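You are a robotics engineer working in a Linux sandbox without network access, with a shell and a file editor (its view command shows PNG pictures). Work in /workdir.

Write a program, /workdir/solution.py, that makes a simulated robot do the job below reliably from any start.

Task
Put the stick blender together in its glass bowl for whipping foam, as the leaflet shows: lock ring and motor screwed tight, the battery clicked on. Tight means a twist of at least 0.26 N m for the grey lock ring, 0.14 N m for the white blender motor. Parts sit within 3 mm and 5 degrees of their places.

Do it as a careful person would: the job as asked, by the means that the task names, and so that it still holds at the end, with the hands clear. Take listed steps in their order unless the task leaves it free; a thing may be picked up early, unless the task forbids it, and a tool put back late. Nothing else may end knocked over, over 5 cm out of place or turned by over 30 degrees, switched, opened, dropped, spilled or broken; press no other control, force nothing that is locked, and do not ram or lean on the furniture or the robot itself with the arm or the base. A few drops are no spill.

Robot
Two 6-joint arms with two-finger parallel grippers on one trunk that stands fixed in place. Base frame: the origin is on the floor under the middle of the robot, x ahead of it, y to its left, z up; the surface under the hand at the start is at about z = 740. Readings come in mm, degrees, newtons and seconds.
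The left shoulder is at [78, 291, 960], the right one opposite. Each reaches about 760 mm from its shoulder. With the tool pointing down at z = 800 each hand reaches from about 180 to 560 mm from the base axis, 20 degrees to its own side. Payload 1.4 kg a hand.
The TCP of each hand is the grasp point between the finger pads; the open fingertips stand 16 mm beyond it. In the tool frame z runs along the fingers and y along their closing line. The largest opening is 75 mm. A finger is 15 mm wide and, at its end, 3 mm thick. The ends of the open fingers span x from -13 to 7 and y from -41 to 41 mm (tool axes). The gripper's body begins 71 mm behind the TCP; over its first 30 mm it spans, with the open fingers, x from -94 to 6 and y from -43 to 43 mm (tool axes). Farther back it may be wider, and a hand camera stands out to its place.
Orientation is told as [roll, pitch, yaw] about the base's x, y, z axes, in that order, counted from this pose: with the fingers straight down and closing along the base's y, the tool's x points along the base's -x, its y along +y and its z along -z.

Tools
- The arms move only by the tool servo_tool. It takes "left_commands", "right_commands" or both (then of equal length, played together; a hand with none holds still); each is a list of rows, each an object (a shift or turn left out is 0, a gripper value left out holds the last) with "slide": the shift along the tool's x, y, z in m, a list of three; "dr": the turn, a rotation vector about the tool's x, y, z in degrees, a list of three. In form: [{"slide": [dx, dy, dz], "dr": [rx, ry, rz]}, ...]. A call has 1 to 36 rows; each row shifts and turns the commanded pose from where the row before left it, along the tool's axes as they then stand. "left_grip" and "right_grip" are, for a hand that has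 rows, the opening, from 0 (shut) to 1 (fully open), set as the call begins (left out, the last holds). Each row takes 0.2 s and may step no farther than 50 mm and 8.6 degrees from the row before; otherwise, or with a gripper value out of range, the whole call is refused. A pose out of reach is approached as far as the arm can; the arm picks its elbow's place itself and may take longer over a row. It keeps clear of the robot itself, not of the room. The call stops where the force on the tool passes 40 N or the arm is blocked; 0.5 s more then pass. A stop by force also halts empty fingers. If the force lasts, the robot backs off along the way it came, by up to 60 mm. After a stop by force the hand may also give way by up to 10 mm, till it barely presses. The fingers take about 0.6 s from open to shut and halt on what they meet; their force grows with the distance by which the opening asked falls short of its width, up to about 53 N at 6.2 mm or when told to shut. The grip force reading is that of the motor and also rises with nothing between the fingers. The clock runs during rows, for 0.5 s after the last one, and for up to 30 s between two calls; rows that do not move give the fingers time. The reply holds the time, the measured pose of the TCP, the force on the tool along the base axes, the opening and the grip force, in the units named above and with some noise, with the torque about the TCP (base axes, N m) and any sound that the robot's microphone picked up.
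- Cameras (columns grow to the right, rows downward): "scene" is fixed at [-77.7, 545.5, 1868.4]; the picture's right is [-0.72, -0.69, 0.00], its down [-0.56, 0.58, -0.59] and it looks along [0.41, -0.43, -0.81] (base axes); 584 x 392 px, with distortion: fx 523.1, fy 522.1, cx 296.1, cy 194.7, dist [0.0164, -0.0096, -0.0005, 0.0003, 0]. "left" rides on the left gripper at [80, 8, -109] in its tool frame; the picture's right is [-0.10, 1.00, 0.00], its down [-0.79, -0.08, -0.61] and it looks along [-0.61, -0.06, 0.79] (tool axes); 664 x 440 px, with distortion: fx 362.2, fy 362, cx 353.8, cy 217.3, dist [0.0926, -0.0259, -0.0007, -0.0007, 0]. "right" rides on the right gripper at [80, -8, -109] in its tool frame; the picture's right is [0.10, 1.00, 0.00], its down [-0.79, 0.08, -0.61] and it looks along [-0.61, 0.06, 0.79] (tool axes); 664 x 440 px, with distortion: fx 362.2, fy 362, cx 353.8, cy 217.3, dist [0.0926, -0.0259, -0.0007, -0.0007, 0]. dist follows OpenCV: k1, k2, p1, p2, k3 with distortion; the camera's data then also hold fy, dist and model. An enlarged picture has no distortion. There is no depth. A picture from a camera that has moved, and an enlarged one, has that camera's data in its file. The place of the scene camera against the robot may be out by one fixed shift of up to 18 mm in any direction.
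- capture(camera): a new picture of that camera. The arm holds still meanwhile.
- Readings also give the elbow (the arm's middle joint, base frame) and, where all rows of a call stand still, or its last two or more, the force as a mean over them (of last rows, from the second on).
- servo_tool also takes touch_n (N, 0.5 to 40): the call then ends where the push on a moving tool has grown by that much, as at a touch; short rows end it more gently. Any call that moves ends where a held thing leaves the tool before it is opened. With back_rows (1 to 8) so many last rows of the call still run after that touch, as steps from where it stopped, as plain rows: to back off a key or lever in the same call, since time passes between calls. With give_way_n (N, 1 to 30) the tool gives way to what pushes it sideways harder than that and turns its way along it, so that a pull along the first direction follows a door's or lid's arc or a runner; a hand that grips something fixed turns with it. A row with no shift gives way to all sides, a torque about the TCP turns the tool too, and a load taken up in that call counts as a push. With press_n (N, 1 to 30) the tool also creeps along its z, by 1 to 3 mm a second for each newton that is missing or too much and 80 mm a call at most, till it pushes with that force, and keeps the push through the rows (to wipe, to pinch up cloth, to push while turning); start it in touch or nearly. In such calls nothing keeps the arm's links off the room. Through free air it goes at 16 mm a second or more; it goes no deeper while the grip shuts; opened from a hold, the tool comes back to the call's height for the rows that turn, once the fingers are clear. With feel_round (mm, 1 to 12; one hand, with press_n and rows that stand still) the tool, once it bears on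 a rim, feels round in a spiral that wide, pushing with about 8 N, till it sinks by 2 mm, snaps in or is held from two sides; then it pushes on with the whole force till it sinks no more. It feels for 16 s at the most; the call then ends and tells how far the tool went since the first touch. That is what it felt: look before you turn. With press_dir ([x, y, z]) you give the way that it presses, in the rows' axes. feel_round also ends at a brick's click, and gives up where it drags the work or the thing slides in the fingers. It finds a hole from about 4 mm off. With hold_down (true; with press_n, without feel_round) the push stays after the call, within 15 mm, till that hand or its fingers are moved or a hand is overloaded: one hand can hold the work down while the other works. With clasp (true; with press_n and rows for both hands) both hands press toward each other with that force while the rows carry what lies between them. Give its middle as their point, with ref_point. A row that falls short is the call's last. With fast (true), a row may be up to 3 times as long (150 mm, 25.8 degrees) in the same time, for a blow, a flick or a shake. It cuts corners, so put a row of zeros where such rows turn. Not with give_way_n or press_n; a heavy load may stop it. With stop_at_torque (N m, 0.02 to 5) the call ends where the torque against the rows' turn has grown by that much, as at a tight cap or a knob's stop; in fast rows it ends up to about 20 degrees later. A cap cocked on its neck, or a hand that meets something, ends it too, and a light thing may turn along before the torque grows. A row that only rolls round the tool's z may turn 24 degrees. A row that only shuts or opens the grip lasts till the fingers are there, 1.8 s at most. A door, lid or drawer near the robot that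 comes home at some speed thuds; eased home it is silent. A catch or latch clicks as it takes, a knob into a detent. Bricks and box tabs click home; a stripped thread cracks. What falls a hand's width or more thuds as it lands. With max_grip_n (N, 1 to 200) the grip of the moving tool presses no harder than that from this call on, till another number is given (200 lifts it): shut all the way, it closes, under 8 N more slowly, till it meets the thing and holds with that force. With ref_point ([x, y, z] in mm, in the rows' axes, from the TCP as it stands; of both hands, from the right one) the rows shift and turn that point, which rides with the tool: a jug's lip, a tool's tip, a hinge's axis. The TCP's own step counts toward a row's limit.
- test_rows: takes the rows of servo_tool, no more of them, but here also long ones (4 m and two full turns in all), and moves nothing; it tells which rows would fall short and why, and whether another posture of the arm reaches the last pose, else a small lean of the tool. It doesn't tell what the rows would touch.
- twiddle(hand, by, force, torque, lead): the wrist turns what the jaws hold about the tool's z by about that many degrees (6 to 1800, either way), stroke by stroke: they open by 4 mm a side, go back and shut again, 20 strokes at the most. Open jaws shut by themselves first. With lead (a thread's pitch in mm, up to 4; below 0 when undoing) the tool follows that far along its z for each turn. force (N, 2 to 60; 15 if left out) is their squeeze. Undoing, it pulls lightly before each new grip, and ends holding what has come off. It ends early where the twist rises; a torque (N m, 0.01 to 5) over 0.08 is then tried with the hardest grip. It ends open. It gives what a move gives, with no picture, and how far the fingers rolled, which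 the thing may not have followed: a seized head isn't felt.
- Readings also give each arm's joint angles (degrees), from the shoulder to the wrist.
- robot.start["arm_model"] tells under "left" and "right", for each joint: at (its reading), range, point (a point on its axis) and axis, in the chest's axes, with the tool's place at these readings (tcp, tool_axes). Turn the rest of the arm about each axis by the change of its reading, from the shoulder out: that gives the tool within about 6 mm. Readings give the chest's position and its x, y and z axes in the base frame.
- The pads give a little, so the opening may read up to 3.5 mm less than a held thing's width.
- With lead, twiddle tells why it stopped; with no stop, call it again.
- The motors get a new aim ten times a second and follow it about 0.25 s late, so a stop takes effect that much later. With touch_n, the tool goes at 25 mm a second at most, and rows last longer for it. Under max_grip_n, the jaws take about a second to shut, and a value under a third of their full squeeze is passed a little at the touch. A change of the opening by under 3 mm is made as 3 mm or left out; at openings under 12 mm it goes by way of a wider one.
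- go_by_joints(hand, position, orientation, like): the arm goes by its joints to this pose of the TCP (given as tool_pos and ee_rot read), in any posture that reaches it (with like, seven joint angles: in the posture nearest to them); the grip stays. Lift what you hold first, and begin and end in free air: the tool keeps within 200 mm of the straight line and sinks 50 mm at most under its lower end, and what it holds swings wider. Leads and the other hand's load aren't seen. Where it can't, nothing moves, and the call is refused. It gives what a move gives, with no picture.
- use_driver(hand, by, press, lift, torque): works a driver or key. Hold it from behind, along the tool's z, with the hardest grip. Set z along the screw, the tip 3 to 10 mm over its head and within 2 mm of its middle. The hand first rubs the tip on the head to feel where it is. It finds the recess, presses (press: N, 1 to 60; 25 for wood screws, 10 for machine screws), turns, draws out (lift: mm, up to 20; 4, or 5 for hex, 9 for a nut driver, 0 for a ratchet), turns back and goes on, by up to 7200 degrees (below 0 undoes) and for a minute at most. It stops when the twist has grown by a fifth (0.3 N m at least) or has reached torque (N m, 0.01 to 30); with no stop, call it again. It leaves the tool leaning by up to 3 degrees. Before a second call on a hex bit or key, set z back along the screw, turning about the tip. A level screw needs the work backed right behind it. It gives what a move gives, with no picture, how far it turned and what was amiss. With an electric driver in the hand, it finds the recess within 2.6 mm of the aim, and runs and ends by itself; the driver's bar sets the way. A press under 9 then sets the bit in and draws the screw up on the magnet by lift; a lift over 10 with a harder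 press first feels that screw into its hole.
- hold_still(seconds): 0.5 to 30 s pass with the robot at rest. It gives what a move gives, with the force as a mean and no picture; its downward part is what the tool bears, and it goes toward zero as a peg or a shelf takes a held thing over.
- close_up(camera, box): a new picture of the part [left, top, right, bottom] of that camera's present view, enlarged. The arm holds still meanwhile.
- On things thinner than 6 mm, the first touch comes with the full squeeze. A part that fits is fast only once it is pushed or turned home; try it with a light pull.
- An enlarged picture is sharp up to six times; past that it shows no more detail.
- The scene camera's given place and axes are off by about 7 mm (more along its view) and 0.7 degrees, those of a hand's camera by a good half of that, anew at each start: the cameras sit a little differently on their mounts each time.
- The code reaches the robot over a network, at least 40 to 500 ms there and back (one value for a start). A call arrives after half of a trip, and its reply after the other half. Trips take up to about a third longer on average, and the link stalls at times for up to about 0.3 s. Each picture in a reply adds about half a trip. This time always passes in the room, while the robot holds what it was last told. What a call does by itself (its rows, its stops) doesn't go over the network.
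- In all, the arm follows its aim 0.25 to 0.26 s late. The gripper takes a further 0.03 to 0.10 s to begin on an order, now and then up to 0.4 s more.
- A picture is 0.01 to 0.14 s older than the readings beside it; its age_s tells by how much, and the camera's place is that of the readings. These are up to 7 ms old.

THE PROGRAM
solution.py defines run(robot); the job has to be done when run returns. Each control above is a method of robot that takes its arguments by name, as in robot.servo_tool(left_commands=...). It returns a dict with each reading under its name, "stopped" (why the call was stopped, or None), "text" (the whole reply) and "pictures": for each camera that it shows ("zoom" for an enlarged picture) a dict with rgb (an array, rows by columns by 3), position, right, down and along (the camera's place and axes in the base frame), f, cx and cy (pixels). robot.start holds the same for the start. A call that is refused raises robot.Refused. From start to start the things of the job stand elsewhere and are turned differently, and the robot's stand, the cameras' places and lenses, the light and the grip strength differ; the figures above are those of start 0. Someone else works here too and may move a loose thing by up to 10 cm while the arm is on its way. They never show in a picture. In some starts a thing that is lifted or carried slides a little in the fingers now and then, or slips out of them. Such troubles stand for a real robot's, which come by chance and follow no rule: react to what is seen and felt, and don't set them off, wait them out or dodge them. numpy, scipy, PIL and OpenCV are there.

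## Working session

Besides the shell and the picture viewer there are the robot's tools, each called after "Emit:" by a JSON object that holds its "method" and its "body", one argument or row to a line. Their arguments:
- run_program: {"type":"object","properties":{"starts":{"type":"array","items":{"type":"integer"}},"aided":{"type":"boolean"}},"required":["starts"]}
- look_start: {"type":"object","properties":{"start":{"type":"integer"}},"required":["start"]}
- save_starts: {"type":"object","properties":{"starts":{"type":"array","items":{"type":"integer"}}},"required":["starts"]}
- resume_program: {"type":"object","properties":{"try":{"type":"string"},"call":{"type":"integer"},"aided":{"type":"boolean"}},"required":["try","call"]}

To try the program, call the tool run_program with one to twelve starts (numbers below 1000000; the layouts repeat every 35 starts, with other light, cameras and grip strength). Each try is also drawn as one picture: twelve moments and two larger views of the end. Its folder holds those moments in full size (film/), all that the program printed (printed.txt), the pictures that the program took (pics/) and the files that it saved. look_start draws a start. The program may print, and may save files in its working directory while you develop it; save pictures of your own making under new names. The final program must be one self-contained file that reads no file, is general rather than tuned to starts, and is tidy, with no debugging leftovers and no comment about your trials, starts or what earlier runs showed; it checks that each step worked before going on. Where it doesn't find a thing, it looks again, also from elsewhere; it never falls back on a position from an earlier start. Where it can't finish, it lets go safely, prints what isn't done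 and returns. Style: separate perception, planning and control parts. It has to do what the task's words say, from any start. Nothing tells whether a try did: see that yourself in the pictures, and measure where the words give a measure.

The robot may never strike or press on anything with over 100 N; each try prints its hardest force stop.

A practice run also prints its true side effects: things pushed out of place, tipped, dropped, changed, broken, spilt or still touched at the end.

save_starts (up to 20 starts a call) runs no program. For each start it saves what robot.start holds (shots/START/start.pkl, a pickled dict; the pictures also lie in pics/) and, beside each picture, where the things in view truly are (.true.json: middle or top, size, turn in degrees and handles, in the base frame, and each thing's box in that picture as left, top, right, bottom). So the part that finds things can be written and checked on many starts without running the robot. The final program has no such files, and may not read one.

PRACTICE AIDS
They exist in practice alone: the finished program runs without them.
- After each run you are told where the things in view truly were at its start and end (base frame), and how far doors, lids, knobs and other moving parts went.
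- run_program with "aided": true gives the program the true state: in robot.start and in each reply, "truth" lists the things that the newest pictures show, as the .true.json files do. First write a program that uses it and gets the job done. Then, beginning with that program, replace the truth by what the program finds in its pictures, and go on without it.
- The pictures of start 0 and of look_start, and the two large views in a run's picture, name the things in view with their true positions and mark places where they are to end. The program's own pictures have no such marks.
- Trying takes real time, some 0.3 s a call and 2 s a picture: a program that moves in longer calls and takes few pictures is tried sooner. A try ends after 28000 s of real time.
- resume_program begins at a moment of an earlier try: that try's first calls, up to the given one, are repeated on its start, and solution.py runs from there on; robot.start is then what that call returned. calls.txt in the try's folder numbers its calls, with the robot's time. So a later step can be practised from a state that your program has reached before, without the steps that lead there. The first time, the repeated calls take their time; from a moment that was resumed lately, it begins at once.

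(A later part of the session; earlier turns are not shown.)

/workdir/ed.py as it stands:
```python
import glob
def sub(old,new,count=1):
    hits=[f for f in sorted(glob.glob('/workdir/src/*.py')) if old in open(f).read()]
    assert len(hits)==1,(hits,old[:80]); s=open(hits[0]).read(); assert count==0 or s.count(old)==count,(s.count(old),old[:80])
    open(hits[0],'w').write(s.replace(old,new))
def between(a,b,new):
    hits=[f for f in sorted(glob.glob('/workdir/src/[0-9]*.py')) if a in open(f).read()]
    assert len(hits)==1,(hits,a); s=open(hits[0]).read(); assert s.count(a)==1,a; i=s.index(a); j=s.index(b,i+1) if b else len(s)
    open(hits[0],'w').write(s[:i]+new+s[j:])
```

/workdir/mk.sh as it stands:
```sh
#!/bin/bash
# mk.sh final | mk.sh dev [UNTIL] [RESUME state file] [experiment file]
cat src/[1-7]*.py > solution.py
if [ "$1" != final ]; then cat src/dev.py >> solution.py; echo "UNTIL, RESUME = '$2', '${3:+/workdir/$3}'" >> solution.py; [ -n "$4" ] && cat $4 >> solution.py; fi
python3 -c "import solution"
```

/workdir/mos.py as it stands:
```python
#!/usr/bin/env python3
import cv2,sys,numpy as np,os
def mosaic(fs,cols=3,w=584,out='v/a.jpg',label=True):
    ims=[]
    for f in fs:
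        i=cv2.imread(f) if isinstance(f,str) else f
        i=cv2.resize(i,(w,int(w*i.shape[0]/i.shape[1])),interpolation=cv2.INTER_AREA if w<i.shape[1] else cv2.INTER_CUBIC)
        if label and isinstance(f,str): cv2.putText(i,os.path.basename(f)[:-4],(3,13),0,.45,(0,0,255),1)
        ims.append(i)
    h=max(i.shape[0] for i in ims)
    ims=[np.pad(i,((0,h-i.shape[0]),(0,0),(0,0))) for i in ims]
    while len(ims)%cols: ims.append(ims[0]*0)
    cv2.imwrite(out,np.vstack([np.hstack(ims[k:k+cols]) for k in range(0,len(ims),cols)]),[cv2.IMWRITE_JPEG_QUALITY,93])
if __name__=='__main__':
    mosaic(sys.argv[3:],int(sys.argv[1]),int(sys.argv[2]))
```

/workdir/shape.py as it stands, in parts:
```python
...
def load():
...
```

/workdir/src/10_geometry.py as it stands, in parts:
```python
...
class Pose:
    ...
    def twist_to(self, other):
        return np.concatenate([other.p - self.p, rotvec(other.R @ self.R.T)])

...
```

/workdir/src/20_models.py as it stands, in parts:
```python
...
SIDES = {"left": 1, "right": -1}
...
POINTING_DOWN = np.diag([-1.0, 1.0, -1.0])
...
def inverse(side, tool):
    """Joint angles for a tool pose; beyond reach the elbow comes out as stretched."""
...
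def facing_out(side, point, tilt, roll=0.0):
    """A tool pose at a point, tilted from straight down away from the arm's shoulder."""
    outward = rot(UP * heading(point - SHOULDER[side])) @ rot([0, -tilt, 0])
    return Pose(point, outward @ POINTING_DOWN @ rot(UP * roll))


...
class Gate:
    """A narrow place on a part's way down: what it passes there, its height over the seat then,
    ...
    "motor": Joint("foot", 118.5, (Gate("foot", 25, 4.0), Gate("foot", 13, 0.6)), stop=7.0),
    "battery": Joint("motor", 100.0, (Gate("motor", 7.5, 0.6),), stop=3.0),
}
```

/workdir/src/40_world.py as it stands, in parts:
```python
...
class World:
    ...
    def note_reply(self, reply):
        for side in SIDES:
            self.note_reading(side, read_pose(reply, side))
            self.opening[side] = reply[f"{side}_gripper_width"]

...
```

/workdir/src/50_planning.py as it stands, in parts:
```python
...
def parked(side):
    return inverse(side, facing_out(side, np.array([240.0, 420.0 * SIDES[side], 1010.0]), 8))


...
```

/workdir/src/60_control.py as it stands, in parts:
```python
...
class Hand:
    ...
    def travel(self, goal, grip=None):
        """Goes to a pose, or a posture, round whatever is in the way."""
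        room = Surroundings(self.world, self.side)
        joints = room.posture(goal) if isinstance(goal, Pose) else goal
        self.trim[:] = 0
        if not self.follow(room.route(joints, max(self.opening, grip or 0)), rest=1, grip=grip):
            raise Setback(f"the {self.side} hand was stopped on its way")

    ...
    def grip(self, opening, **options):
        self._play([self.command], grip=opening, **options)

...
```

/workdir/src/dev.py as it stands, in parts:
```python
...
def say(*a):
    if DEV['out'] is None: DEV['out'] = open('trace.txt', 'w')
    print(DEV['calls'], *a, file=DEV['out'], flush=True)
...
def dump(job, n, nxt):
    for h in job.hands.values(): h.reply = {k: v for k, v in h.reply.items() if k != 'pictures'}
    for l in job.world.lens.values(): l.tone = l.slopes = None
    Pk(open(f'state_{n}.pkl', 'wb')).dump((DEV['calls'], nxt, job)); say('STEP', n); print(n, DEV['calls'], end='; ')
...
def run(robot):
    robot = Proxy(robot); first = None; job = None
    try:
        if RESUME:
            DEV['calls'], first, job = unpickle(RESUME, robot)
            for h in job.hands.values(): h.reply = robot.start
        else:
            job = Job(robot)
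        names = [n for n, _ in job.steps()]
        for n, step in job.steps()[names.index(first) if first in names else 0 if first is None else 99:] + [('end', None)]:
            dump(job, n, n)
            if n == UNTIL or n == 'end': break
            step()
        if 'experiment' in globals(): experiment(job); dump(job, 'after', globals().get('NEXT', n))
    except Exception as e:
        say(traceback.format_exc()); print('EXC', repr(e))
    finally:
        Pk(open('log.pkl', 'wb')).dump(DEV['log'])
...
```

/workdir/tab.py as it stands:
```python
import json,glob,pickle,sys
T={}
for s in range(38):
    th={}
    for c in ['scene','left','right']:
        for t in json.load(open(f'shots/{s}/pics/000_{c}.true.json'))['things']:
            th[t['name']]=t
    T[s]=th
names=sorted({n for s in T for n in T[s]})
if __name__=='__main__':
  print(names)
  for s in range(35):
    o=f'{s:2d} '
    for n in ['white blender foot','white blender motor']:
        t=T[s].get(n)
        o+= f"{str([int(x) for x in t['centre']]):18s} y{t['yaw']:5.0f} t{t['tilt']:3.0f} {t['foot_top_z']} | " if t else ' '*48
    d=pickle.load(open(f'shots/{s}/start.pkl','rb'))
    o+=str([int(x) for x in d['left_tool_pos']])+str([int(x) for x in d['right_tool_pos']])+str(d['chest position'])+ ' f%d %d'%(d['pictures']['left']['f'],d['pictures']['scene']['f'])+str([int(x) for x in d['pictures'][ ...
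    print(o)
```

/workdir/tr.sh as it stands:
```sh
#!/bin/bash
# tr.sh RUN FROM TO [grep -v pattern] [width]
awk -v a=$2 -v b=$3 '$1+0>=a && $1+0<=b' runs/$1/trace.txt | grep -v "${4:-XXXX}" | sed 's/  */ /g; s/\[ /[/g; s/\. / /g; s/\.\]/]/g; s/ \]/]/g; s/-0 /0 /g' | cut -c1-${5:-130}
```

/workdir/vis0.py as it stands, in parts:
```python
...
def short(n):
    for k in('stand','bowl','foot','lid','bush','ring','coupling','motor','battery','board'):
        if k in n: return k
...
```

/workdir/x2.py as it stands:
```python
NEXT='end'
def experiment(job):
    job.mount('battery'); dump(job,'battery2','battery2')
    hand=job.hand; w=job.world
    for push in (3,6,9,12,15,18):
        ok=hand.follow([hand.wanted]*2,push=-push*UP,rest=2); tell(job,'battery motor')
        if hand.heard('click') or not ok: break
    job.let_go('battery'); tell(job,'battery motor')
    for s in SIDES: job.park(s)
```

Emit:
{"method": "resume_program", "body": {
  "try": "022_start19",
  "call": 514,
  "aided": true
}}

```text
start 19: the program ran to its end; ended at 902 s after 72 calls; force stops 5, the hardest at 57 N; side effects: whip battery is still touched; picture: runs/023_start19/film.png
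truly, at the start (base frame, mm): bowl stand middle [600.0, -46.0, 756.0], turned 160.0 degrees; small glass bowl middle [587.0, 134.0, 784.0], turned -91.0 degrees; white blender foot middle [450.0, 21.0, 814.0], turned -74.0 degrees; clear splash lid middle [569.0, -251.0, 762.0], turned -90.0 degrees; teal shaft bush middle [439.0, 123.0, 757.0], turned -161.0 degrees; black drive coupling middle [461.0, -47.0, 760.0], turned -162.0 degrees; grey lock ring middle [389.0, 226.0, 757.0], turned 135.0 degrees; white blender motor middle [263.0, -124.0, 764.0], turned -19.0 degrees; teal battery pack middle [369.0, -291.0, 767.0], turned 76.0 degrees; green parts board middle [523.0, -56.0, 744.0], turned -90.0 degrees; teal t-shirt middle [511.0, 493.0, 772.0], its own corners (two of the hem, then the upper outer ends) [[515.0, 414.0, 741.0], [507.0, 486.0, 741.0], [609.0, 543.0, 741.0], [434.0, 438.0, 741.0]], the middle of its top edge [533.0, 577.0, 745.0], 20% lying open
truly, at the end (base frame, mm): small glass bowl middle [290.0, -41.0, 785.0], turned -145.0 degrees; white blender foot middle [290.0, -40.0, 819.0], turned 105.0 degrees; clear splash lid middle [290.0, -41.0, 828.0], turned 165.0 degrees; grey lock ring middle [290.0, -41.0, 840.0], turned 155.0 degrees; white blender motor middle [291.0, -40.0, 925.0], turned -76.0 degrees; teal battery pack middle [290.0, -39.0, 999.0], turned 127.0 degrees; green parts board middle [523.0, -56.0, 744.0], turned -90.0 degrees
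battery 514; EXC Setback('the battery does not go in')
```

```bash
cd /workdir && ./tr.sh 023_start19 514 590 'settle\|stops so far' 150 | head -50; python3 mos.py 3 530 $(ls runs/023_start19/o/*.jpg | sed -n '1p;3p;4p;5p;8p;$p')
```

```text
514 STEP battery
514 plan battery right (16, 6, 24, 47, 68, 0.0, 0.0) merit 30.9 [1 14 156 -31 0 1] 0.9s
516 r pick.travel 46 [352 -294 816] miss [-3.1 -1.4 -7.7 0.1 1.5 0.3] F [0 0 2] Mz -0.05 w 75.0
517 see r battery ok 0.85/1.00 moved [-0.1 -0.9 1.2] 1.1 err [5.5 -1.8 -0.9] tilt 16.6/17
517 plan battery right (16, 6, 24, 47, 68, 0.0, 0.0) merit 14.7 [2 13 156 -29 -2 1] 0.0s
518 r pick.move 4 [360 -295 791] miss [-3.2 -2.6 -7.1 -0.3 1.4 -0.1] F [-2 -1 2] Mz 0.03 w 68.0
519 see r battery ok 0.82/1.00 moved [0 0.5 0] 0.0 err [5.5 -1.3 -0.9] tilt 16.6/17
519 plan battery right (16, 6, 24, 47, 68, 0.0, 0.0) merit 15.0 [2 13 156 -29 -2 1] 0.0s
520 r reach.move 1 [361 -295 784] miss [-3.6 -2.5 -7.9 -0.4 1.6 0.2] F [-1 -1 2] Mz 0.04 w 68.0
522 r reach.move 3 [367 -292 777] miss [-2 0.1 -0.4 -0.5 0.4 0.5] F [0 0 2] Mz 0.05 w 68.0
524 r pick.grip 1 [370 -294 777] miss [1.5 -1.6 0.3 -0.4 -0.3 0.2] F [-1 0 1] Mz 0.02 w 46.1
525 r pick.move 3 [374 -292 792] miss [5 -0.3 3 -0.4 -1.2 0.4] F [0 0 -3] Mz -0.02 w 46.1
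526 r pick.move 5 [361 -292 824] miss [4.2 0.4 3.3 -0.4 -1.1 0.5] F [1 0 -3] Mz 0.03 w 46.1
527 see r battery ok 0.80/0.80 moved [-1.3 0.1 -0.5] 0.1 err [4.8 -0.7 0.7] tilt 17.9/17
529 r carry_over.travel 39 [289 -43 1026] miss [-2.1 0.5 -6.3 -0.3 1 0.5] F [2 2 0] Mz 0.01 w 46.1
531 l watch.travel 45 [224 51 1038] miss [-6.3 1 -1 0.2 -0.4 1] F [-1 -1 2] Mz 0.06 w 74.7
532 see l battery ok 0.69/0.68 moved [0.5 0.2 -0.5] 0.1 err [4.1 0.7 1.8] tilt 0.7/1
532 see l motor ok 0.62/0.61 moved [1.3 0.7 0.3] 0.5 err [3.7 -1.1 1] tilt 0.3/0
533 see r battery ok 0.81/0.68 moved [0 0 -0] 0.1 err [2.6 -0.2 1.5] tilt 0.7/1
533 see r motor ok 0.76/0.39 moved [-0.2 0.5 0.1] 0.2 err [3.6 -0.6 1.1] tilt 0.5/0
534 r pass_gate.move 4 [291 -42 1013] miss [-1.2 -0.2 -4.3 0.1 0.9 0] F [-2 -2 7] Mz -0.01 w 46.1
535 see l battery ok 0.67/0.65 moved [-0.3 -0.2 0.1] 0.0 err [3.6 -1.1 0.8] tilt 0.9/1
535 see l motor ok 0.62/0.46 moved [1 0.6 -0.8] 0.5 err [3.6 0.1 0.3] tilt 0.4/0
536 see r battery ok 0.77/0.66 moved [0 0 -0] 0.1 err [3.6 -1.1 0.8] tilt 0.9/1
536 see r motor ok 0.82/0.31 moved [0.4 -0.1 0] 0.4 err [4 0 0.3] tilt 0.6/0
543 r pass_gate.peck 9 [293 -42 1012] miss [-0.3 -0.5 3.7 0.6 -0.2 0.7] F [0 1 6] Mz -0.03 w 46.1
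544 see l battery ok 0.64/0.72 moved [0 0.1 -0.2] 0.1 err [3.4 -0.7 0.5] tilt 0.7/1
544 see l motor ok 0.56/0.44 moved [-1.1 -0.6 -0.1] 0.3 err [3.9 -0.6 0.3] tilt 0.7/0
544 REPORT battery off seat [1.1 0.1 7] [-0.1 -0.1] true [1 0 74] [977.0, 1020.0] [871.0, 979.0] 1
545 r pass_gate.move 3 [294 -42 1016] miss [0.6 0.7 0 0.8 -0.5 0.3] F [0 0 -2] Mz -0.06 w 46.1
546 see l battery ok 0.67/0.71 moved [0.3 0.2 -0] 0.1 err [2.8 -0.2 1] tilt 1.0/1
546 see l motor ok 0.55/0.55 moved [0.1 -0.3 -0] 0.2 err [3.9 -1 0.2] tilt 0.6/0
547 see r battery ok 0.81/0.63 moved [0 0 -0] 0.1 err [2.9 -0.2 1] tilt 0.9/1
547 see r motor ok 0.82/0.39 moved [-0.5 1.1 0.5] 0.1 err [3.4 0.1 0.8] tilt 0.6/0
549 r pass_gate.peck 9 [291 -41 1012] miss [-0.7 0.8 3.1 0.4 -0.2 0.8] F [1 1 4] Mz -0.01 w 45.9
550 see l battery ok 0.64/0.70 moved [-0.2 -0.2 -0] 0.1 err [2.3 0.3 0.6] tilt 0.5/0
550 see l motor ok 0.62/0.44 moved [0.2 0 -0.1] 0.1 err [2.6 0.1 0.7] tilt 0.6/0
550 REPORT battery off seat [-0.2 1.3 6.7] [-0.2 -0] true [-1 0 74] [978.0, 1020.0] [871.0, 979.0] 0
551 r pass_gate.move 2 [292 -41 1016] miss [-0.4 0.3 -1 0.2 0 0.4] F [-2 -1 -2] Mz -0.01 w 45.9
552 see l battery ok 0.65/0.68 moved [-0.2 0 0.1] 0.1 err [3 -1 0.6] tilt 0.2/0
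552 see l motor ok 0.50/0.54 moved [0 -0.1 -0] 0.1 err [3.6 -0.1 0.6] tilt 0.6/0
553 see r battery ok 0.81/0.64 moved [0 0 -0] 0.0 err [4 0 0.6] tilt 0.1/0
553 see r motor ok 0.75/0.37 moved [0.1 0.1 0.1] 0.1 err [3.7 0 0.7] tilt 0.7/0
558 r pass_gate.peck 9 [292 -41 1012] miss [-0.3 0.7 3 0.3 -0.2 0.6] F [1 1 5] Mz -0.03 w 45.9
559 see l battery ok 0.64/0.71 moved [0 -0.1 -0.2] 0.1 err [3.2 0.1 1.2] tilt 0.4/0
559 see l motor ok 0.58/0.43 moved [0.1 0 -0.1] 0.1 err [2.8 0 0.6] tilt 0.6/0
559 REPORT battery off seat [0.2 0.8 6.3] [-0.2 0.1] true [-1 0 73] [977.0, 1020.0] [871.0, 979.0] 0
560 r pass_gate.move 3 [293 -42 1016] miss [-0.2 -0.7 -1.1 0 0.1 0.4] F [-2 -2 -3] Mz 0.00 w 45.9
561 see l battery ok 0.65/0.71 moved [-0.1 0.2 -0.4] 0.1 err [3.4 -1 1] tilt 0.0/0
561 see l motor ok 0.51/0.53 moved [0 -0.1 -0] 0.0 err [3.9 -0.1 0.7] tilt 0.6/0
```

View /workdir/v/a.jpg

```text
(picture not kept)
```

```bash
cd /workdir && python3 - <<'E'
from ed import *
sub("""(Gate("motor", 7.5, 0.6),), stop=3.0)""","""(Gate("motor", 7.5, 0.6),), stop=5.0)""")
sub("""print('EXC', repr(e))""","""print('EXC', repr(e)); dump(job, 'exc', n)""")
E
./mk.sh dev battery runs/022_start19/state_after.pkl x2.py
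```

```text
(no output)
```

Emit:
{"method": "resume_program", "body": {
  "try": "022_start19",
  "call": 514,
  "aided": true
}}

```text
start 19: the program ran to its end; ended at 888 s after 52 calls; force stops 0; side effects: none; picture: runs/024_start19/film.png
truly, at the start (base frame, mm): bowl stand middle [600.0, -46.0, 756.0], turned 160.0 degrees; small glass bowl middle [587.0, 134.0, 784.0], turned -91.0 degrees; white blender foot middle [450.0, 21.0, 814.0], turned -74.0 degrees; clear splash lid middle [569.0, -251.0, 762.0], turned -90.0 degrees; teal shaft bush middle [439.0, 123.0, 757.0], turned -161.0 degrees; black drive coupling middle [461.0, -47.0, 760.0], turned -162.0 degrees; grey lock ring middle [389.0, 226.0, 757.0], turned 135.0 degrees; white blender motor middle [263.0, -124.0, 764.0], turned -19.0 degrees; teal battery pack middle [369.0, -291.0, 767.0], turned 76.0 degrees; green parts board middle [523.0, -56.0, 744.0], turned -90.0 degrees; teal t-shirt middle [511.0, 493.0, 772.0], its own corners (two of the hem, then the upper outer ends) [[515.0, 414.0, 741.0], [507.0, 486.0, 741.0], [609.0, 543.0, 741.0], [434.0, 438.0, 741.0]], the middle of its top edge [533.0, 577.0, 745.0], 20% lying open
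truly, at the end (base frame, mm): small glass bowl middle [290.0, -41.0, 785.0], turned -145.0 degrees; white blender foot middle [290.0, -40.0, 819.0], turned 105.0 degrees; clear splash lid middle [290.0, -41.0, 828.0], turned 165.0 degrees; grey lock ring middle [290.0, -41.0, 840.0], turned 155.0 degrees; white blender motor middle [290.0, -40.0, 925.0], turned -76.0 degrees; teal battery pack middle [290.0, -40.0, 992.0], turned 122.0 degrees; teal t-shirt middle [511.0, 493.0, 772.0], its own corners (two of the hem, then the upper outer ends) [[515.0, 414.0, 741.0], [507.0, 486.0, 741.0], [609.0, 543.0, 741.0], [434.0, 438.0, 741.0]], the middle of its top edge [533.0, 577.0, 745.0], 20% lying open
battery 514; battery2 545; after 566;
```

```bash
cd /workdir && ./tr.sh 024_start19 543 590 'settle\|stops so far' 250 | sed 's/\(bow\|lid\|bus\|rin\|cou\) [^;]*; *//g' | cut -c1-160
```

```text
543 see l battery ok 0.66/0.69 moved [0 0 0] 0.1 err [3 -0.4 0.9] tilt 0.4/0
543 see l motor ok 0.56/0.44 moved [-0.7 -1.2 -0.3] 0.2 err [4.1 -0.9 0.5] tilt 0.6/0
543 REPORT battery off seat [1.6 1.5 7.1] [-0.4 0] true [1 1 74] [978.0, 1020.0] [871.0, 979.0] 0
544 r mount.move 3 [293 -42 1012] miss [0.1 0.6 1.6 0.6 -0.5 0.2] F [-1 0 6] Mz -0.02 w 46.1
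545 see l battery ok 0.65/0.71 moved [-0.1 0.1 0] 0.1 err [3.1 -0.7 0.4] tilt 0.9/1
545 see l motor ok 0.57/0.44 moved [0.2 -0.4 -0.1] 0.1 err [4.3 -1.3 0.3] tilt 0.6/0
545 REPORT battery off seat [1.1 1 6.7] [-0.3 -0.4] true [1 0 74] [977.0, 1020.0] [871.0, 979.0] 1
545 STEP battery2
546 r run.experiment 4 [293 -42 1011] miss [-0.2 0.6 1.2 0.5 -0.6 0.4] F [-1 0 8] Mz -0.07 w 46.1
547 TRUE battery motor foo [-5 0 819] y105 t0; mot [-5 0 925] y-76 t0; bat [-4 0 999] y121 t1;
548 r run.experiment 4 [292 -42 1010] miss [-0.8 0.4 -0.7 0.3 -0.5 0.5] F [-1 -1 10] Mz -0.03 w 46.1
549 TRUE battery motor foo [-5 0 819] y105 t0; mot [-5 0 925] y-76 t0; bat [-5 0 997] y122 t0;
550 r run.experiment 4 [292 -42 1008] miss [-1.2 0.4 -2.2 -0.1 -0.3 0.7] F [-1 -1 14] Mz -0.01 w 46.1
551 TRUE battery motor foo [-5 0 819] y105 t0; mot [-5 0 925] y-76 t0; bat [-5 0 996] y122 t0;
552 r run.experiment 4 [291 -42 1004] miss [-2.1 0.1 -6.1 -0.3 -0.1 0.8] F [0 0 14] Mz -0.06 w 46.1
553 TRUE battery motor foo [-5 0 819] y105 t0; mot [-5 0 925] y-76 t0; bat [-5 0 992] y122 t0;
554 r run.experiment 4 [291 -44 1003] miss [-1.9 -1.2 -7.4 -0.6 0.2 0.6] F [0 0 20] Mz -0.03 w 46.1
555 TRUE battery motor foo [-5 0 819] y105 t0; mot [-5 0 925] y-76 t0; bat [-5 0 992] y122 t0;
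556 r run.experiment 4 [291 -45 1000] miss [-2.2 -2.5 -10.6 -1.1 0.7 0.5] F [0 0 21] Mz -0.03 w 46.1
557 TRUE battery motor foo [-5 0 819] y105 t0; mot [-5 0 925] y-76 t0; bat [-5 0 992] y122 t0;
558 r release.relax 1 [293 -43 1005] miss [2.3 1.5 4.2 1.3 -1 -0.1] F [0 1 12] Mz -0.05 w 46.1
559 r release.grip 1 [292 -44 1001] miss [1.5 0.5 0.4 0.8 -0.7 0.1] F [-1 0 5] Mz -0.02 w 59.0
560 r release.move 3 [292 -45 1027] miss [-0.2 -0.5 -2 0 -0.3 0.4] F [-2 -1 -2] Mz 0.02 w 59.0
561 see l battery ok 0.70/0.77 moved [-0.5 0.7 0.3] 0.3 err [3.7 -1.4 1] tilt 0.4/0
561 see l motor ok 0.71/0.29 moved [0 -0.3 -0.1] 0.1 err [4.5 -1.8 0.2] tilt 0.6/0
562 see r battery ok 0.85/0.87 moved [-0.1 0.3 0.1] 0.2 err [3.5 -1 1.1] tilt 0.2/0
562 see r motor ok 0.82/0.32 moved [-0.4 0.7 0.3] 0.2 err [4.1 -1.1 0.5] tilt 0.5/0
562 REPORT battery off seat [-0.1 0.2 0.2] [-0.2 0.2] true [0 0 67] [971.0, 1013.0] [871.0, 979.0] 0
563 TRUE battery motor foo [-5 0 819] y105 t0; mot [-5 0 925] y-76 t0; bat [-5 0 992] y122 t0;
565 l park.travel 45 [234 417 1013] miss [-10.6 -1.6 0.8 -0.3 -0.7 1.9] F [1 1 2] Mz 0.05 w 74.7
566 r park.travel 34 [243 -421 1007] miss [1.4 0 -4.1 -0.6 1.1 0.1] F [1 -2 1] Mz 0.04 w 59.0
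566 STEP after
```

View /workdir/runs/024_start19/film.png

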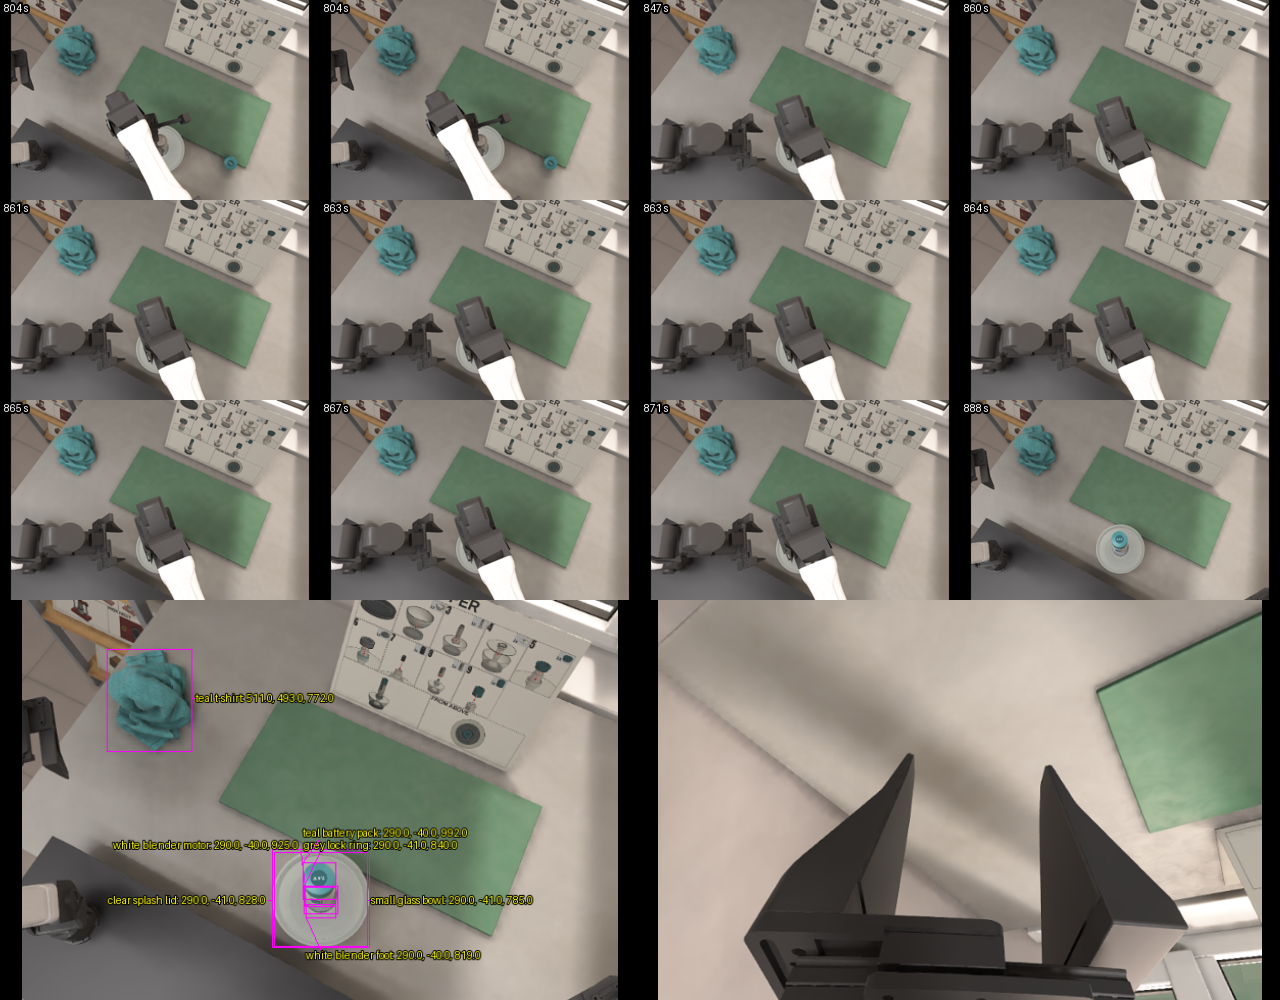

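```bash
cd /workdir && grep -h ">>" runs/024_start19/trace.txt | cut -c1-300 | sort | uniq | head; grep -ih "sound\|click\|thud\|heard" runs/0*/trace.txt runs/0*/printed.txt | cut -c1-300 | head; tail -30 runs/024_start19/calls.txt | head -12; cat runs/024_start19/printed.txt | head
```

```text
515    >> servo_tool None | stops so far: 5, the hardest at 57 N
516    >> servo_tool None | stops so far: 5, the hardest at 57 N
518    >> servo_tool None | stops so far: 5, the hardest at 57 N
520    >> servo_tool None | stops so far: 5, the hardest at 57 N
521    >> servo_tool None | stops so far: 5, the hardest at 57 N
522    >> servo_tool None | stops so far: 5, the hardest at 57 N
523    >> servo_tool None | stops so far: 5, the hardest at 57 N
524    >> servo_tool None | stops so far: 5, the hardest at 57 N
525    >> servo_tool None | stops so far: 5, the hardest at 57 N
526    >> servo_tool None | stops so far: 5, the hardest at 57 N
552    >> servo_tool None | heard: snap stops so far: 5, the hardest at 57 N
537 849.1 s servo_tool
538 850.5 s servo_tool
539 851.9 s servo_tool
540 853.2 s servo_tool
541 854.6 s servo_tool
542 856.8 s servo_tool
543 856.8 s close_up
544 858.1 s servo_tool
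545 858.2 s close_up
546 859.7 s servo_tool
547 859.7 s capture
548 861.1 s servo_tool
battery 514; battery2 545; after 566; 
```

```bash
cd /workdir
python3 - <<'E'
from tab import T
from vis0 import short
import numpy as np
main=('stand','bowl','foot','lid','bush','ring','coupling','motor','battery','board')
for s in range(35):
    o=[(k,t['centre'],t.get('size') or t.get('top_z')) for k,t in T[s].items() if short(k) not in main]
    tr={short(k):t for k,t in T[s].items()}
    c=tr.get('coupling'); b=tr.get('board')
    print(s,' '.join('%s %s %s'%(k.split()[-1],np.array(p).astype(int),np.array(z).astype(int)) for k,p,z in o), 'B',b and np.array(b['centre'][:2]).astype(int), ('C',c['centre'],c['yaw'],c['tilt']) if c and c['tilt']>5 else '')
E
./mk.sh dev; python3 t_plan.py 1 10 17 26 33 0 3
```

```text
0  B [588  15] ('C', [424.0, -188.0, 748.0], 88.0, 90)
1  B [580 -80] ('C', [495.0, -399.0, 748.0], 3.0, 90)
2  B [566 -25] 
3  B [530  20] ('C', [433.0, -300.0, 748.0], -180.0, 90)
4  B [530  20] 
5 t-shirt [510 593 772] 851 B [537  34] 
6  B [585 -37] ('C', [570.0, -358.0, 748.0], -19.0, 91)
7  B [ 563 -116] 
8  B [572 -76] 
9 t-shirt [510 593 772] 851 B [517   3] 
10  B [522 -47] 
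11 t-shirt [560 543 772] 851 B None 
12  B [578  21] 
13  B [572 -34] ('C', [469.0, -355.0, 748.0], 1.0, 90)
14  B [530  70] 
15 t-shirt [561 443 772] 851 B None 
16  B [529 -40] 
17  B [ 580 -130] 
18  B [530 -30] 
19 t-shirt [511 493 772] 851 B [523 -56] 
20  B None 
21  B [580  20] 
22  B [578 -82] ('C', [414.0, -219.0, 748.0], 87.0, 89)
23  B [580 -80] 
24  B [580 -80] ('C', [412.0, -283.0, 748.0], 90.0, 90)
25  B [530 -30] 
26  B [580  20] 
27 t-shirt [511 543 772] 851 B [523 -40] 
28 t-shirt [510 543 772] 851 B [523  -5] 
29 t-shirt [511 443 772] 851 B [ 530 -130] ('C', [361.0, -292.0, 748.0], -80.0, 90)
30  B [580  20] ('C', [415.0, -158.0, 748.0], 75.0, 90)
31  B [582 -67] 
32 t-shirt [511 443 772] 851 B None 
33  B [ 531 -133] 
34 t-shirt [561 643 772] 851 B [581  64] 
1 [265.   0.] ['motor'] | mo NONE | fo r0 92 34 | st r0 10 23 | bo l0 48 33 | fo r12 92 33 | li r24 12 22 | bu l0 9 26 | ri l0 5 28 | co NONE | mo NONE | ba r24 16 30 
10 [260. -40.] [] | mo NONE | fo l0 92 34 | st r-12 10 22 | bo l0 48 33 | fo l12 92 33 | li r0 12 24 | bu l12 9 26 | ri l0 5 28 | co r0 14 27 | mo r0 72 28 | ba r24 16 30 
17 [290. -40.] [] | mo NONE | fo r-12 92 33 | st r-12 10 22 | bo l0 48 33 | fo r12 92 33 | li r24 12 22 | bu r0 9 25 | ri l0 5 27 | co r0 14 27 | mo r0 72 27 | ba r24 16 30 
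26 [295. -40.] [] | mo NONE | fo r-45 90 29 | st r48 10 19 | bo l0 48 33 | fo l80 75 25 | li r24 12 22 | bu l12 9 26 | ri l0 5 27 | co r0 14 27 | mo r0 72 27 | ba r24 16 30 
33 [275. -25.] [] | mo NONE | fo r0 92 34 | st r0 10 23 | bo l0 48 33 | fo r0 92 34 | li r0 12 24 | bu r0 9 27 | ri l0 5 28 | co r0 14 27 | mo r0 72 27 | ba r24 16 30 
0 [295. -40.] ['foot'] | mo l-45 30 30 | fo r0 92 34 | st l36 10 20 | bo l0 48 33 | fo r0 92 34 | li r36 12 21 | bu l12 9 26 | ri l0 5 27 | co NONE | mo r0 72 27 | ba r24 16 30 
3 [290. -40.] ['foot'] | mo r0 72 34 | fo r0 92 34 | st r-12 10 17 | bo l0 48 33 | fo r0 92 26 | li r0 12 23 | bu l12 9 26 | ri l0 5 27 | co NONE | mo r0 72 27 | ba r24 16 30 
```

```bash
cd /workdir && python3 - <<'E'
import cv2,json,glob,numpy as np
from mos import mosaic
ims=[]
for s in (0,1,3,6,13,22,24,29,30):
    best=None
    for f in glob.glob(f'shots/{s}/pics/*.true.json'):
        for t in json.load(open(f))['things']:
            if 'coupling' in t['name']:
                b=t['box']; a=(b[2]-b[0])*(b[3]-b[1])
                if best is None or a>best[0]: best=(a,f,b,t)
    if best:
        im=cv2.imread(best[1].replace('.true.json','.png')); b=best[2]; c=((b[0]+b[2])/2,(b[1]+b[3])/2); w=int(max(b[2]-b[0],b[3]-b[1])*4)
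        x=cv2.resize(cv2.getRectSubPix(im,(w,w),c),(300,300),interpolation=cv2.INTER_CUBIC); cv2.putText(x,'%d y%d'%(s,best[3]['yaw']),(5,20),0,.6,(0,0,255),2); ims.append(x); print(s,best[3])
mosaic(ims,5,280,'v/a.jpg')
E
```

```text
0 {'name': 'black drive coupling', 'centre': [424.0, -188.0, 748.0], 'size': [16.0, 16.0, 24.0], 'yaw': 88.0, 'tilt': 90, 'foot_top_z': [737.0, 759.0], 'box': [568, 196, 595, 222]}Traceback (most recent call last):
  File "<stdin>", line 9, in <module>
KeyError: 'box'
```

View /workdir/v/a.jpg

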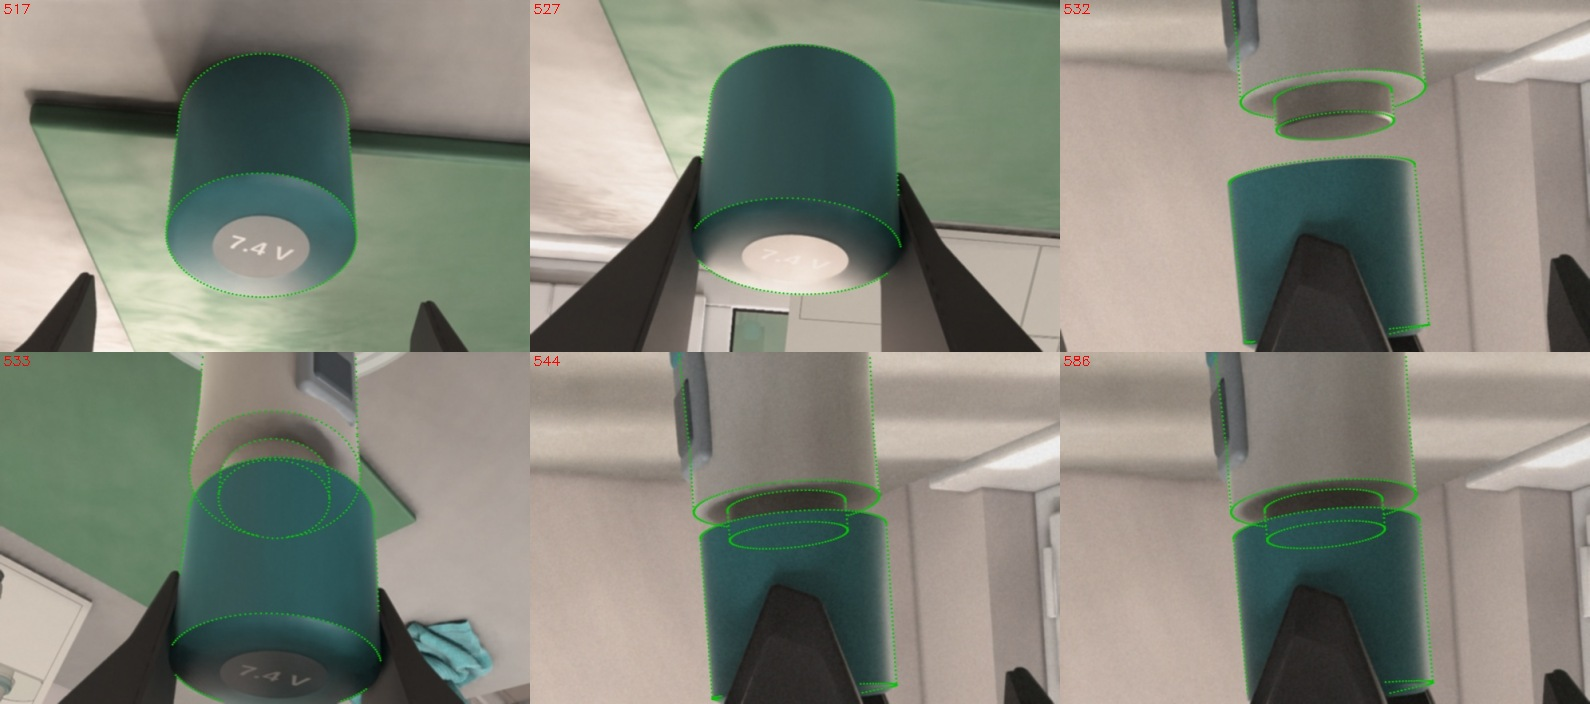

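```bash
cd /workdir && python3 - <<'E'
import cv2,json,glob,numpy as np
from mos import mosaic
ims=[]
for s in (0,1,3,6,13,22,24,29,30):
    best=None
    for f in glob.glob(f'shots/{s}/pics/*.true.json'):
        for t in json.load(open(f))['things']:
            if 'coupling' in t['name'] and 'box' in t:
                b=t['box']; a=(b[2]-b[0])*(b[3]-b[1])
                if best is None or a>best[0]: best=(a,f,b,t)
    if best:
        im=cv2.imread(best[1].replace('.true.json','.png')); b=best[2]; c=((b[0]+b[2])/2,(b[1]+b[3])/2); w=int(max(b[2]-b[0],b[3]-b[1])*4)
        x=cv2.resize(cv2.getRectSubPix(im,(w,w),c),(300,300),interpolation=cv2.INTER_CUBIC); cv2.putText(x,'%d y%d'%(s,best[3]['yaw']),(5,20),0,.6,(0,0,255),2); ims.append(x)
mosaic(ims,5,220,'v/a.jpg')
E
```

```text
(no output)
```

View /workdir/v/a.jpg

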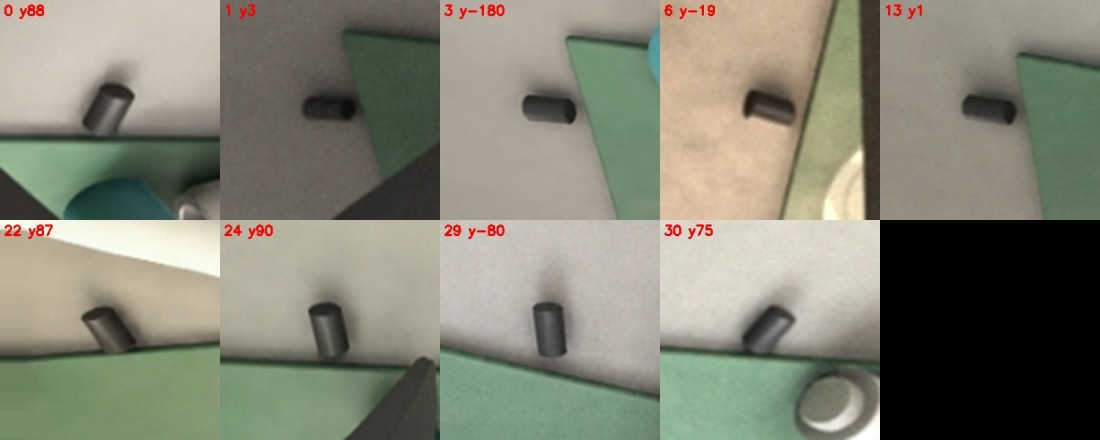

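```bash
cd /workdir; for r in 013_start32 013_start7 015_start7 015_start8; do echo == $r; grep -n -B4 -A1 "left the tool" runs/$r/trace.txt | sed 's/  */ /g' | cut -c1-210; done; python3 mos.py 3 530 $(for r in 013_start32 015_start7 015_start8; do ls runs/$r/film/* | tail -3 | head -1; done); ls runs/015_start8/film
```

```text
== 013_start32
131-111 r reach.settle 1 [ 401. -141. 854.] miss [ 0.1 -0.1 -0.5 -0.3 -0.1 0.2] F [-1. -0. -1.] Mz 0.00 w 60.1
132-112 r pick.grip 1 [ 401. -141. 854.] miss [-0. -0.9 -0.5 -0.3 -0.1 0.1] F [ 1. 1. -0.] Mz -0.02 w 32.7
133-113 r mount.pick 1 [ 400. -141. 856.] miss [-1.3 -0.4 1.2 -0.3 -0.3 0.3] F [ 2. 1. -0.] Mz 0.00 w 32.7
134-114 r pick.move 3 [ 399. -141. 873.] miss [-0.4 0. 5.1 -0.1 -0.5 0.2] F [ 2. 0. -2.] Mz -0.04 w 32.7
135:115 >> servo_tool stopped in row 5 (right hand): the held thing left the tool; the commanded pose is now the measured one | stopped in row 5 (right hand): the held thing left the tool; the commanded pose is
136-115 r pick.move 5 [ 399. -142. 905.] miss [ 0. 0. -0. 0. -0. -0.] F [ 0. 0. -1.] Mz -0.03 w 0.0
== 013_start7
== 015_start7
130-104 r pick.grip 1 [430. -88. 856.] miss [ 0.1 0. -0.8 0. 0.2 -0. ] F [-2. -1. 0.] Mz -0.02 w 32.9
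131-105 r pick.move 3 [431. -88. 868.] miss [ 0.6 -0.4 -1. -0.3 -0.2 0.1] F [ 1. 0. -2.] Mz -0.03 w 32.9
132-106 r pick.move 5 [427. -90. 902.] miss [ 0.3 -0.9 1.1 -0.4 -0.1 0.1] F [ 0. 1. -3.] Mz 0.00 w 32.9
133-107 see r foot ok 0.61/0.90 moved [-0.1 0. 1.4] 0.4 err [ 2.7 -0.9 0.4] tilt 0.7/0
134:108 >> servo_tool stopped in row 4 (right hand): the held thing left the tool; the commanded pose is now the measured one | stopped in row 4 (right hand): the held thing left the tool; the commanded pose is
135-108 r carry_over.travel 25 [430. -89. 947.] miss [ 0. 0. -0. 0. -0. -0.] F [-1. -0. -0.] Mz 0.00 w 0.0
== 015_start8
60-55 r settle.peck 4 [ 658. -135. 789.] miss [-0.7 -0.8 0.3 -0.4 0. -0. ] F [-0. 0. 0.] Mz -0.02 w 38.0
61-56 r reach.move 3 [ 661. -133. 774.] miss [-0.5 -0.1 0.5 -0.4 -0. 0. ] F [-5. -1. 1.] Mz 0.00 w 38.0
62-57 r pick.grip 1 [ 662. -132. 774.] miss [ 0.2 0.6 0.7 -0.1 -0.2 0.1] F [-3. -1. 2.] Mz 0.05 w 14.8
63-58 r pick.move 3 [ 663. -132. 792.] miss [ 1.7 0.7 6. -0.1 -0.7 -0. ] F [ 7. 2. -6.] Mz -0.04 w 14.8
64:59 >> servo_tool stopped in row 5 (right hand): the held thing left the tool; the commanded pose is now the measured one | stopped in row 5 (right hand): the held thing left the tool; the commanded pose is n
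65-59 r pick.move 5 [ 664. -131. 834.] miss [ 0. -0. -0. 0. -0. 0.] F [-0. -0. -1.] Mz -0.01 w 0.0
00_0s.png
01_6s.png
02_19s.png
03_26s.png
04_36s.png
05_50s.png
06_55s.png
07_97s.png
08_108s.png
09_114s.png
10_133s.png
11_138s.png
```

View /workdir/v/a.jpg

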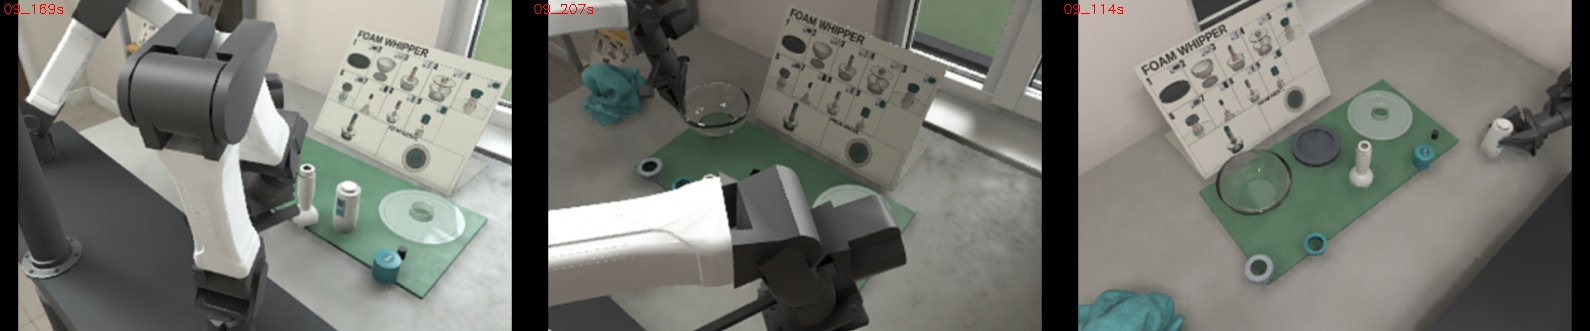

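```bash
cd /workdir && cat > x2.py <<'E'
def experiment(job):
    for side,hand in job.hands.items():
        def trip():
            hand.travel(inverse(side,facing_out(side,np.array([450,150*SIDES[side],850.]),10,40))); hand.travel(inverse(side,facing_out(side,np.array([560,200*SIDES[side],900.]),50,0))); hand.travel(parked(side))
        trip()
        for k in range(2):
            c=hand.command; e=Rotation.from_matrix(c.R@POINTING_DOWN.T).as_euler('xyz',degrees=True)
            r=hand.robot.go_by_joints(hand=side,position=c.p.tolist(),orientation=e.tolist()); job.world.note_reply(r); say('sync',c.twist_to(job.world.reading[side]),r['time_s'])
            hand.grip(60); trip()
E
./mk.sh dev end runs/024_start19/state_after.pkl x2.py
```

```text
(no output)
```

Emit:
{"method": "resume_program", "body": {
  "try": "024_start19",
  "call": 566,
  "aided": true
}}

```text
start 19: the program ran to its end; ended at 976 s after 26 calls; force stops 0; side effects: none; picture: runs/025_start19/film.png
truly, at the start (base frame, mm): bowl stand middle [600.0, -46.0, 756.0], turned 160.0 degrees; small glass bowl middle [587.0, 134.0, 784.0], turned -91.0 degrees; white blender foot middle [450.0, 21.0, 814.0], turned -74.0 degrees; clear splash lid middle [569.0, -251.0, 762.0], turned -90.0 degrees; teal shaft bush middle [439.0, 123.0, 757.0], turned -161.0 degrees; black drive coupling middle [461.0, -47.0, 760.0], turned -162.0 degrees; grey lock ring middle [389.0, 226.0, 757.0], turned 135.0 degrees; white blender motor middle [263.0, -124.0, 764.0], turned -19.0 degrees; teal battery pack middle [369.0, -291.0, 767.0], turned 76.0 degrees; green parts board middle [523.0, -56.0, 744.0], turned -90.0 degrees; teal t-shirt middle [511.0, 493.0, 772.0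], its own corners (two of the hem, then the upper outer ends) [[515.0, 414.0, 741.0], [507.0, 486.0, 741.0], [609.0, 543.0, 741.0], [434.0, 438.0, 741.0]], the middle of its top edge [533.0, 577.0, 745.0], 20% lying open
truly, at the end (base frame, mm): small glass bowl middle [290.0, -41.0, 785.0], turned -145.0 degrees; white blender foot middle [290.0, -40.0, 819.0], turned 105.0 degrees; clear splash lid middle [290.0, -41.0, 828.0], turned 165.0 degrees; grey lock ring middle [290.0, -41.0, 840.0], turned 155.0 degrees; white blender motor middle [290.0, -40.0, 925.0], turned -76.0 degrees; teal battery pack middle [290.0, -40.0, 992.0], turned 122.0 degrees; teal t-shirt middle [511.0, 493.0, 772.0], its own corners (two of the hem, then the upper outer ends) [[515.0, 414.0, 741.0], [507.0, 486.0, 741.0], [609.0, 543.0, 741.0], [434.0, 438.0, 741.0]], the middle of its top edge [533.0, 577.0, 745.0], 20% lying open
end 566; after 592;
```

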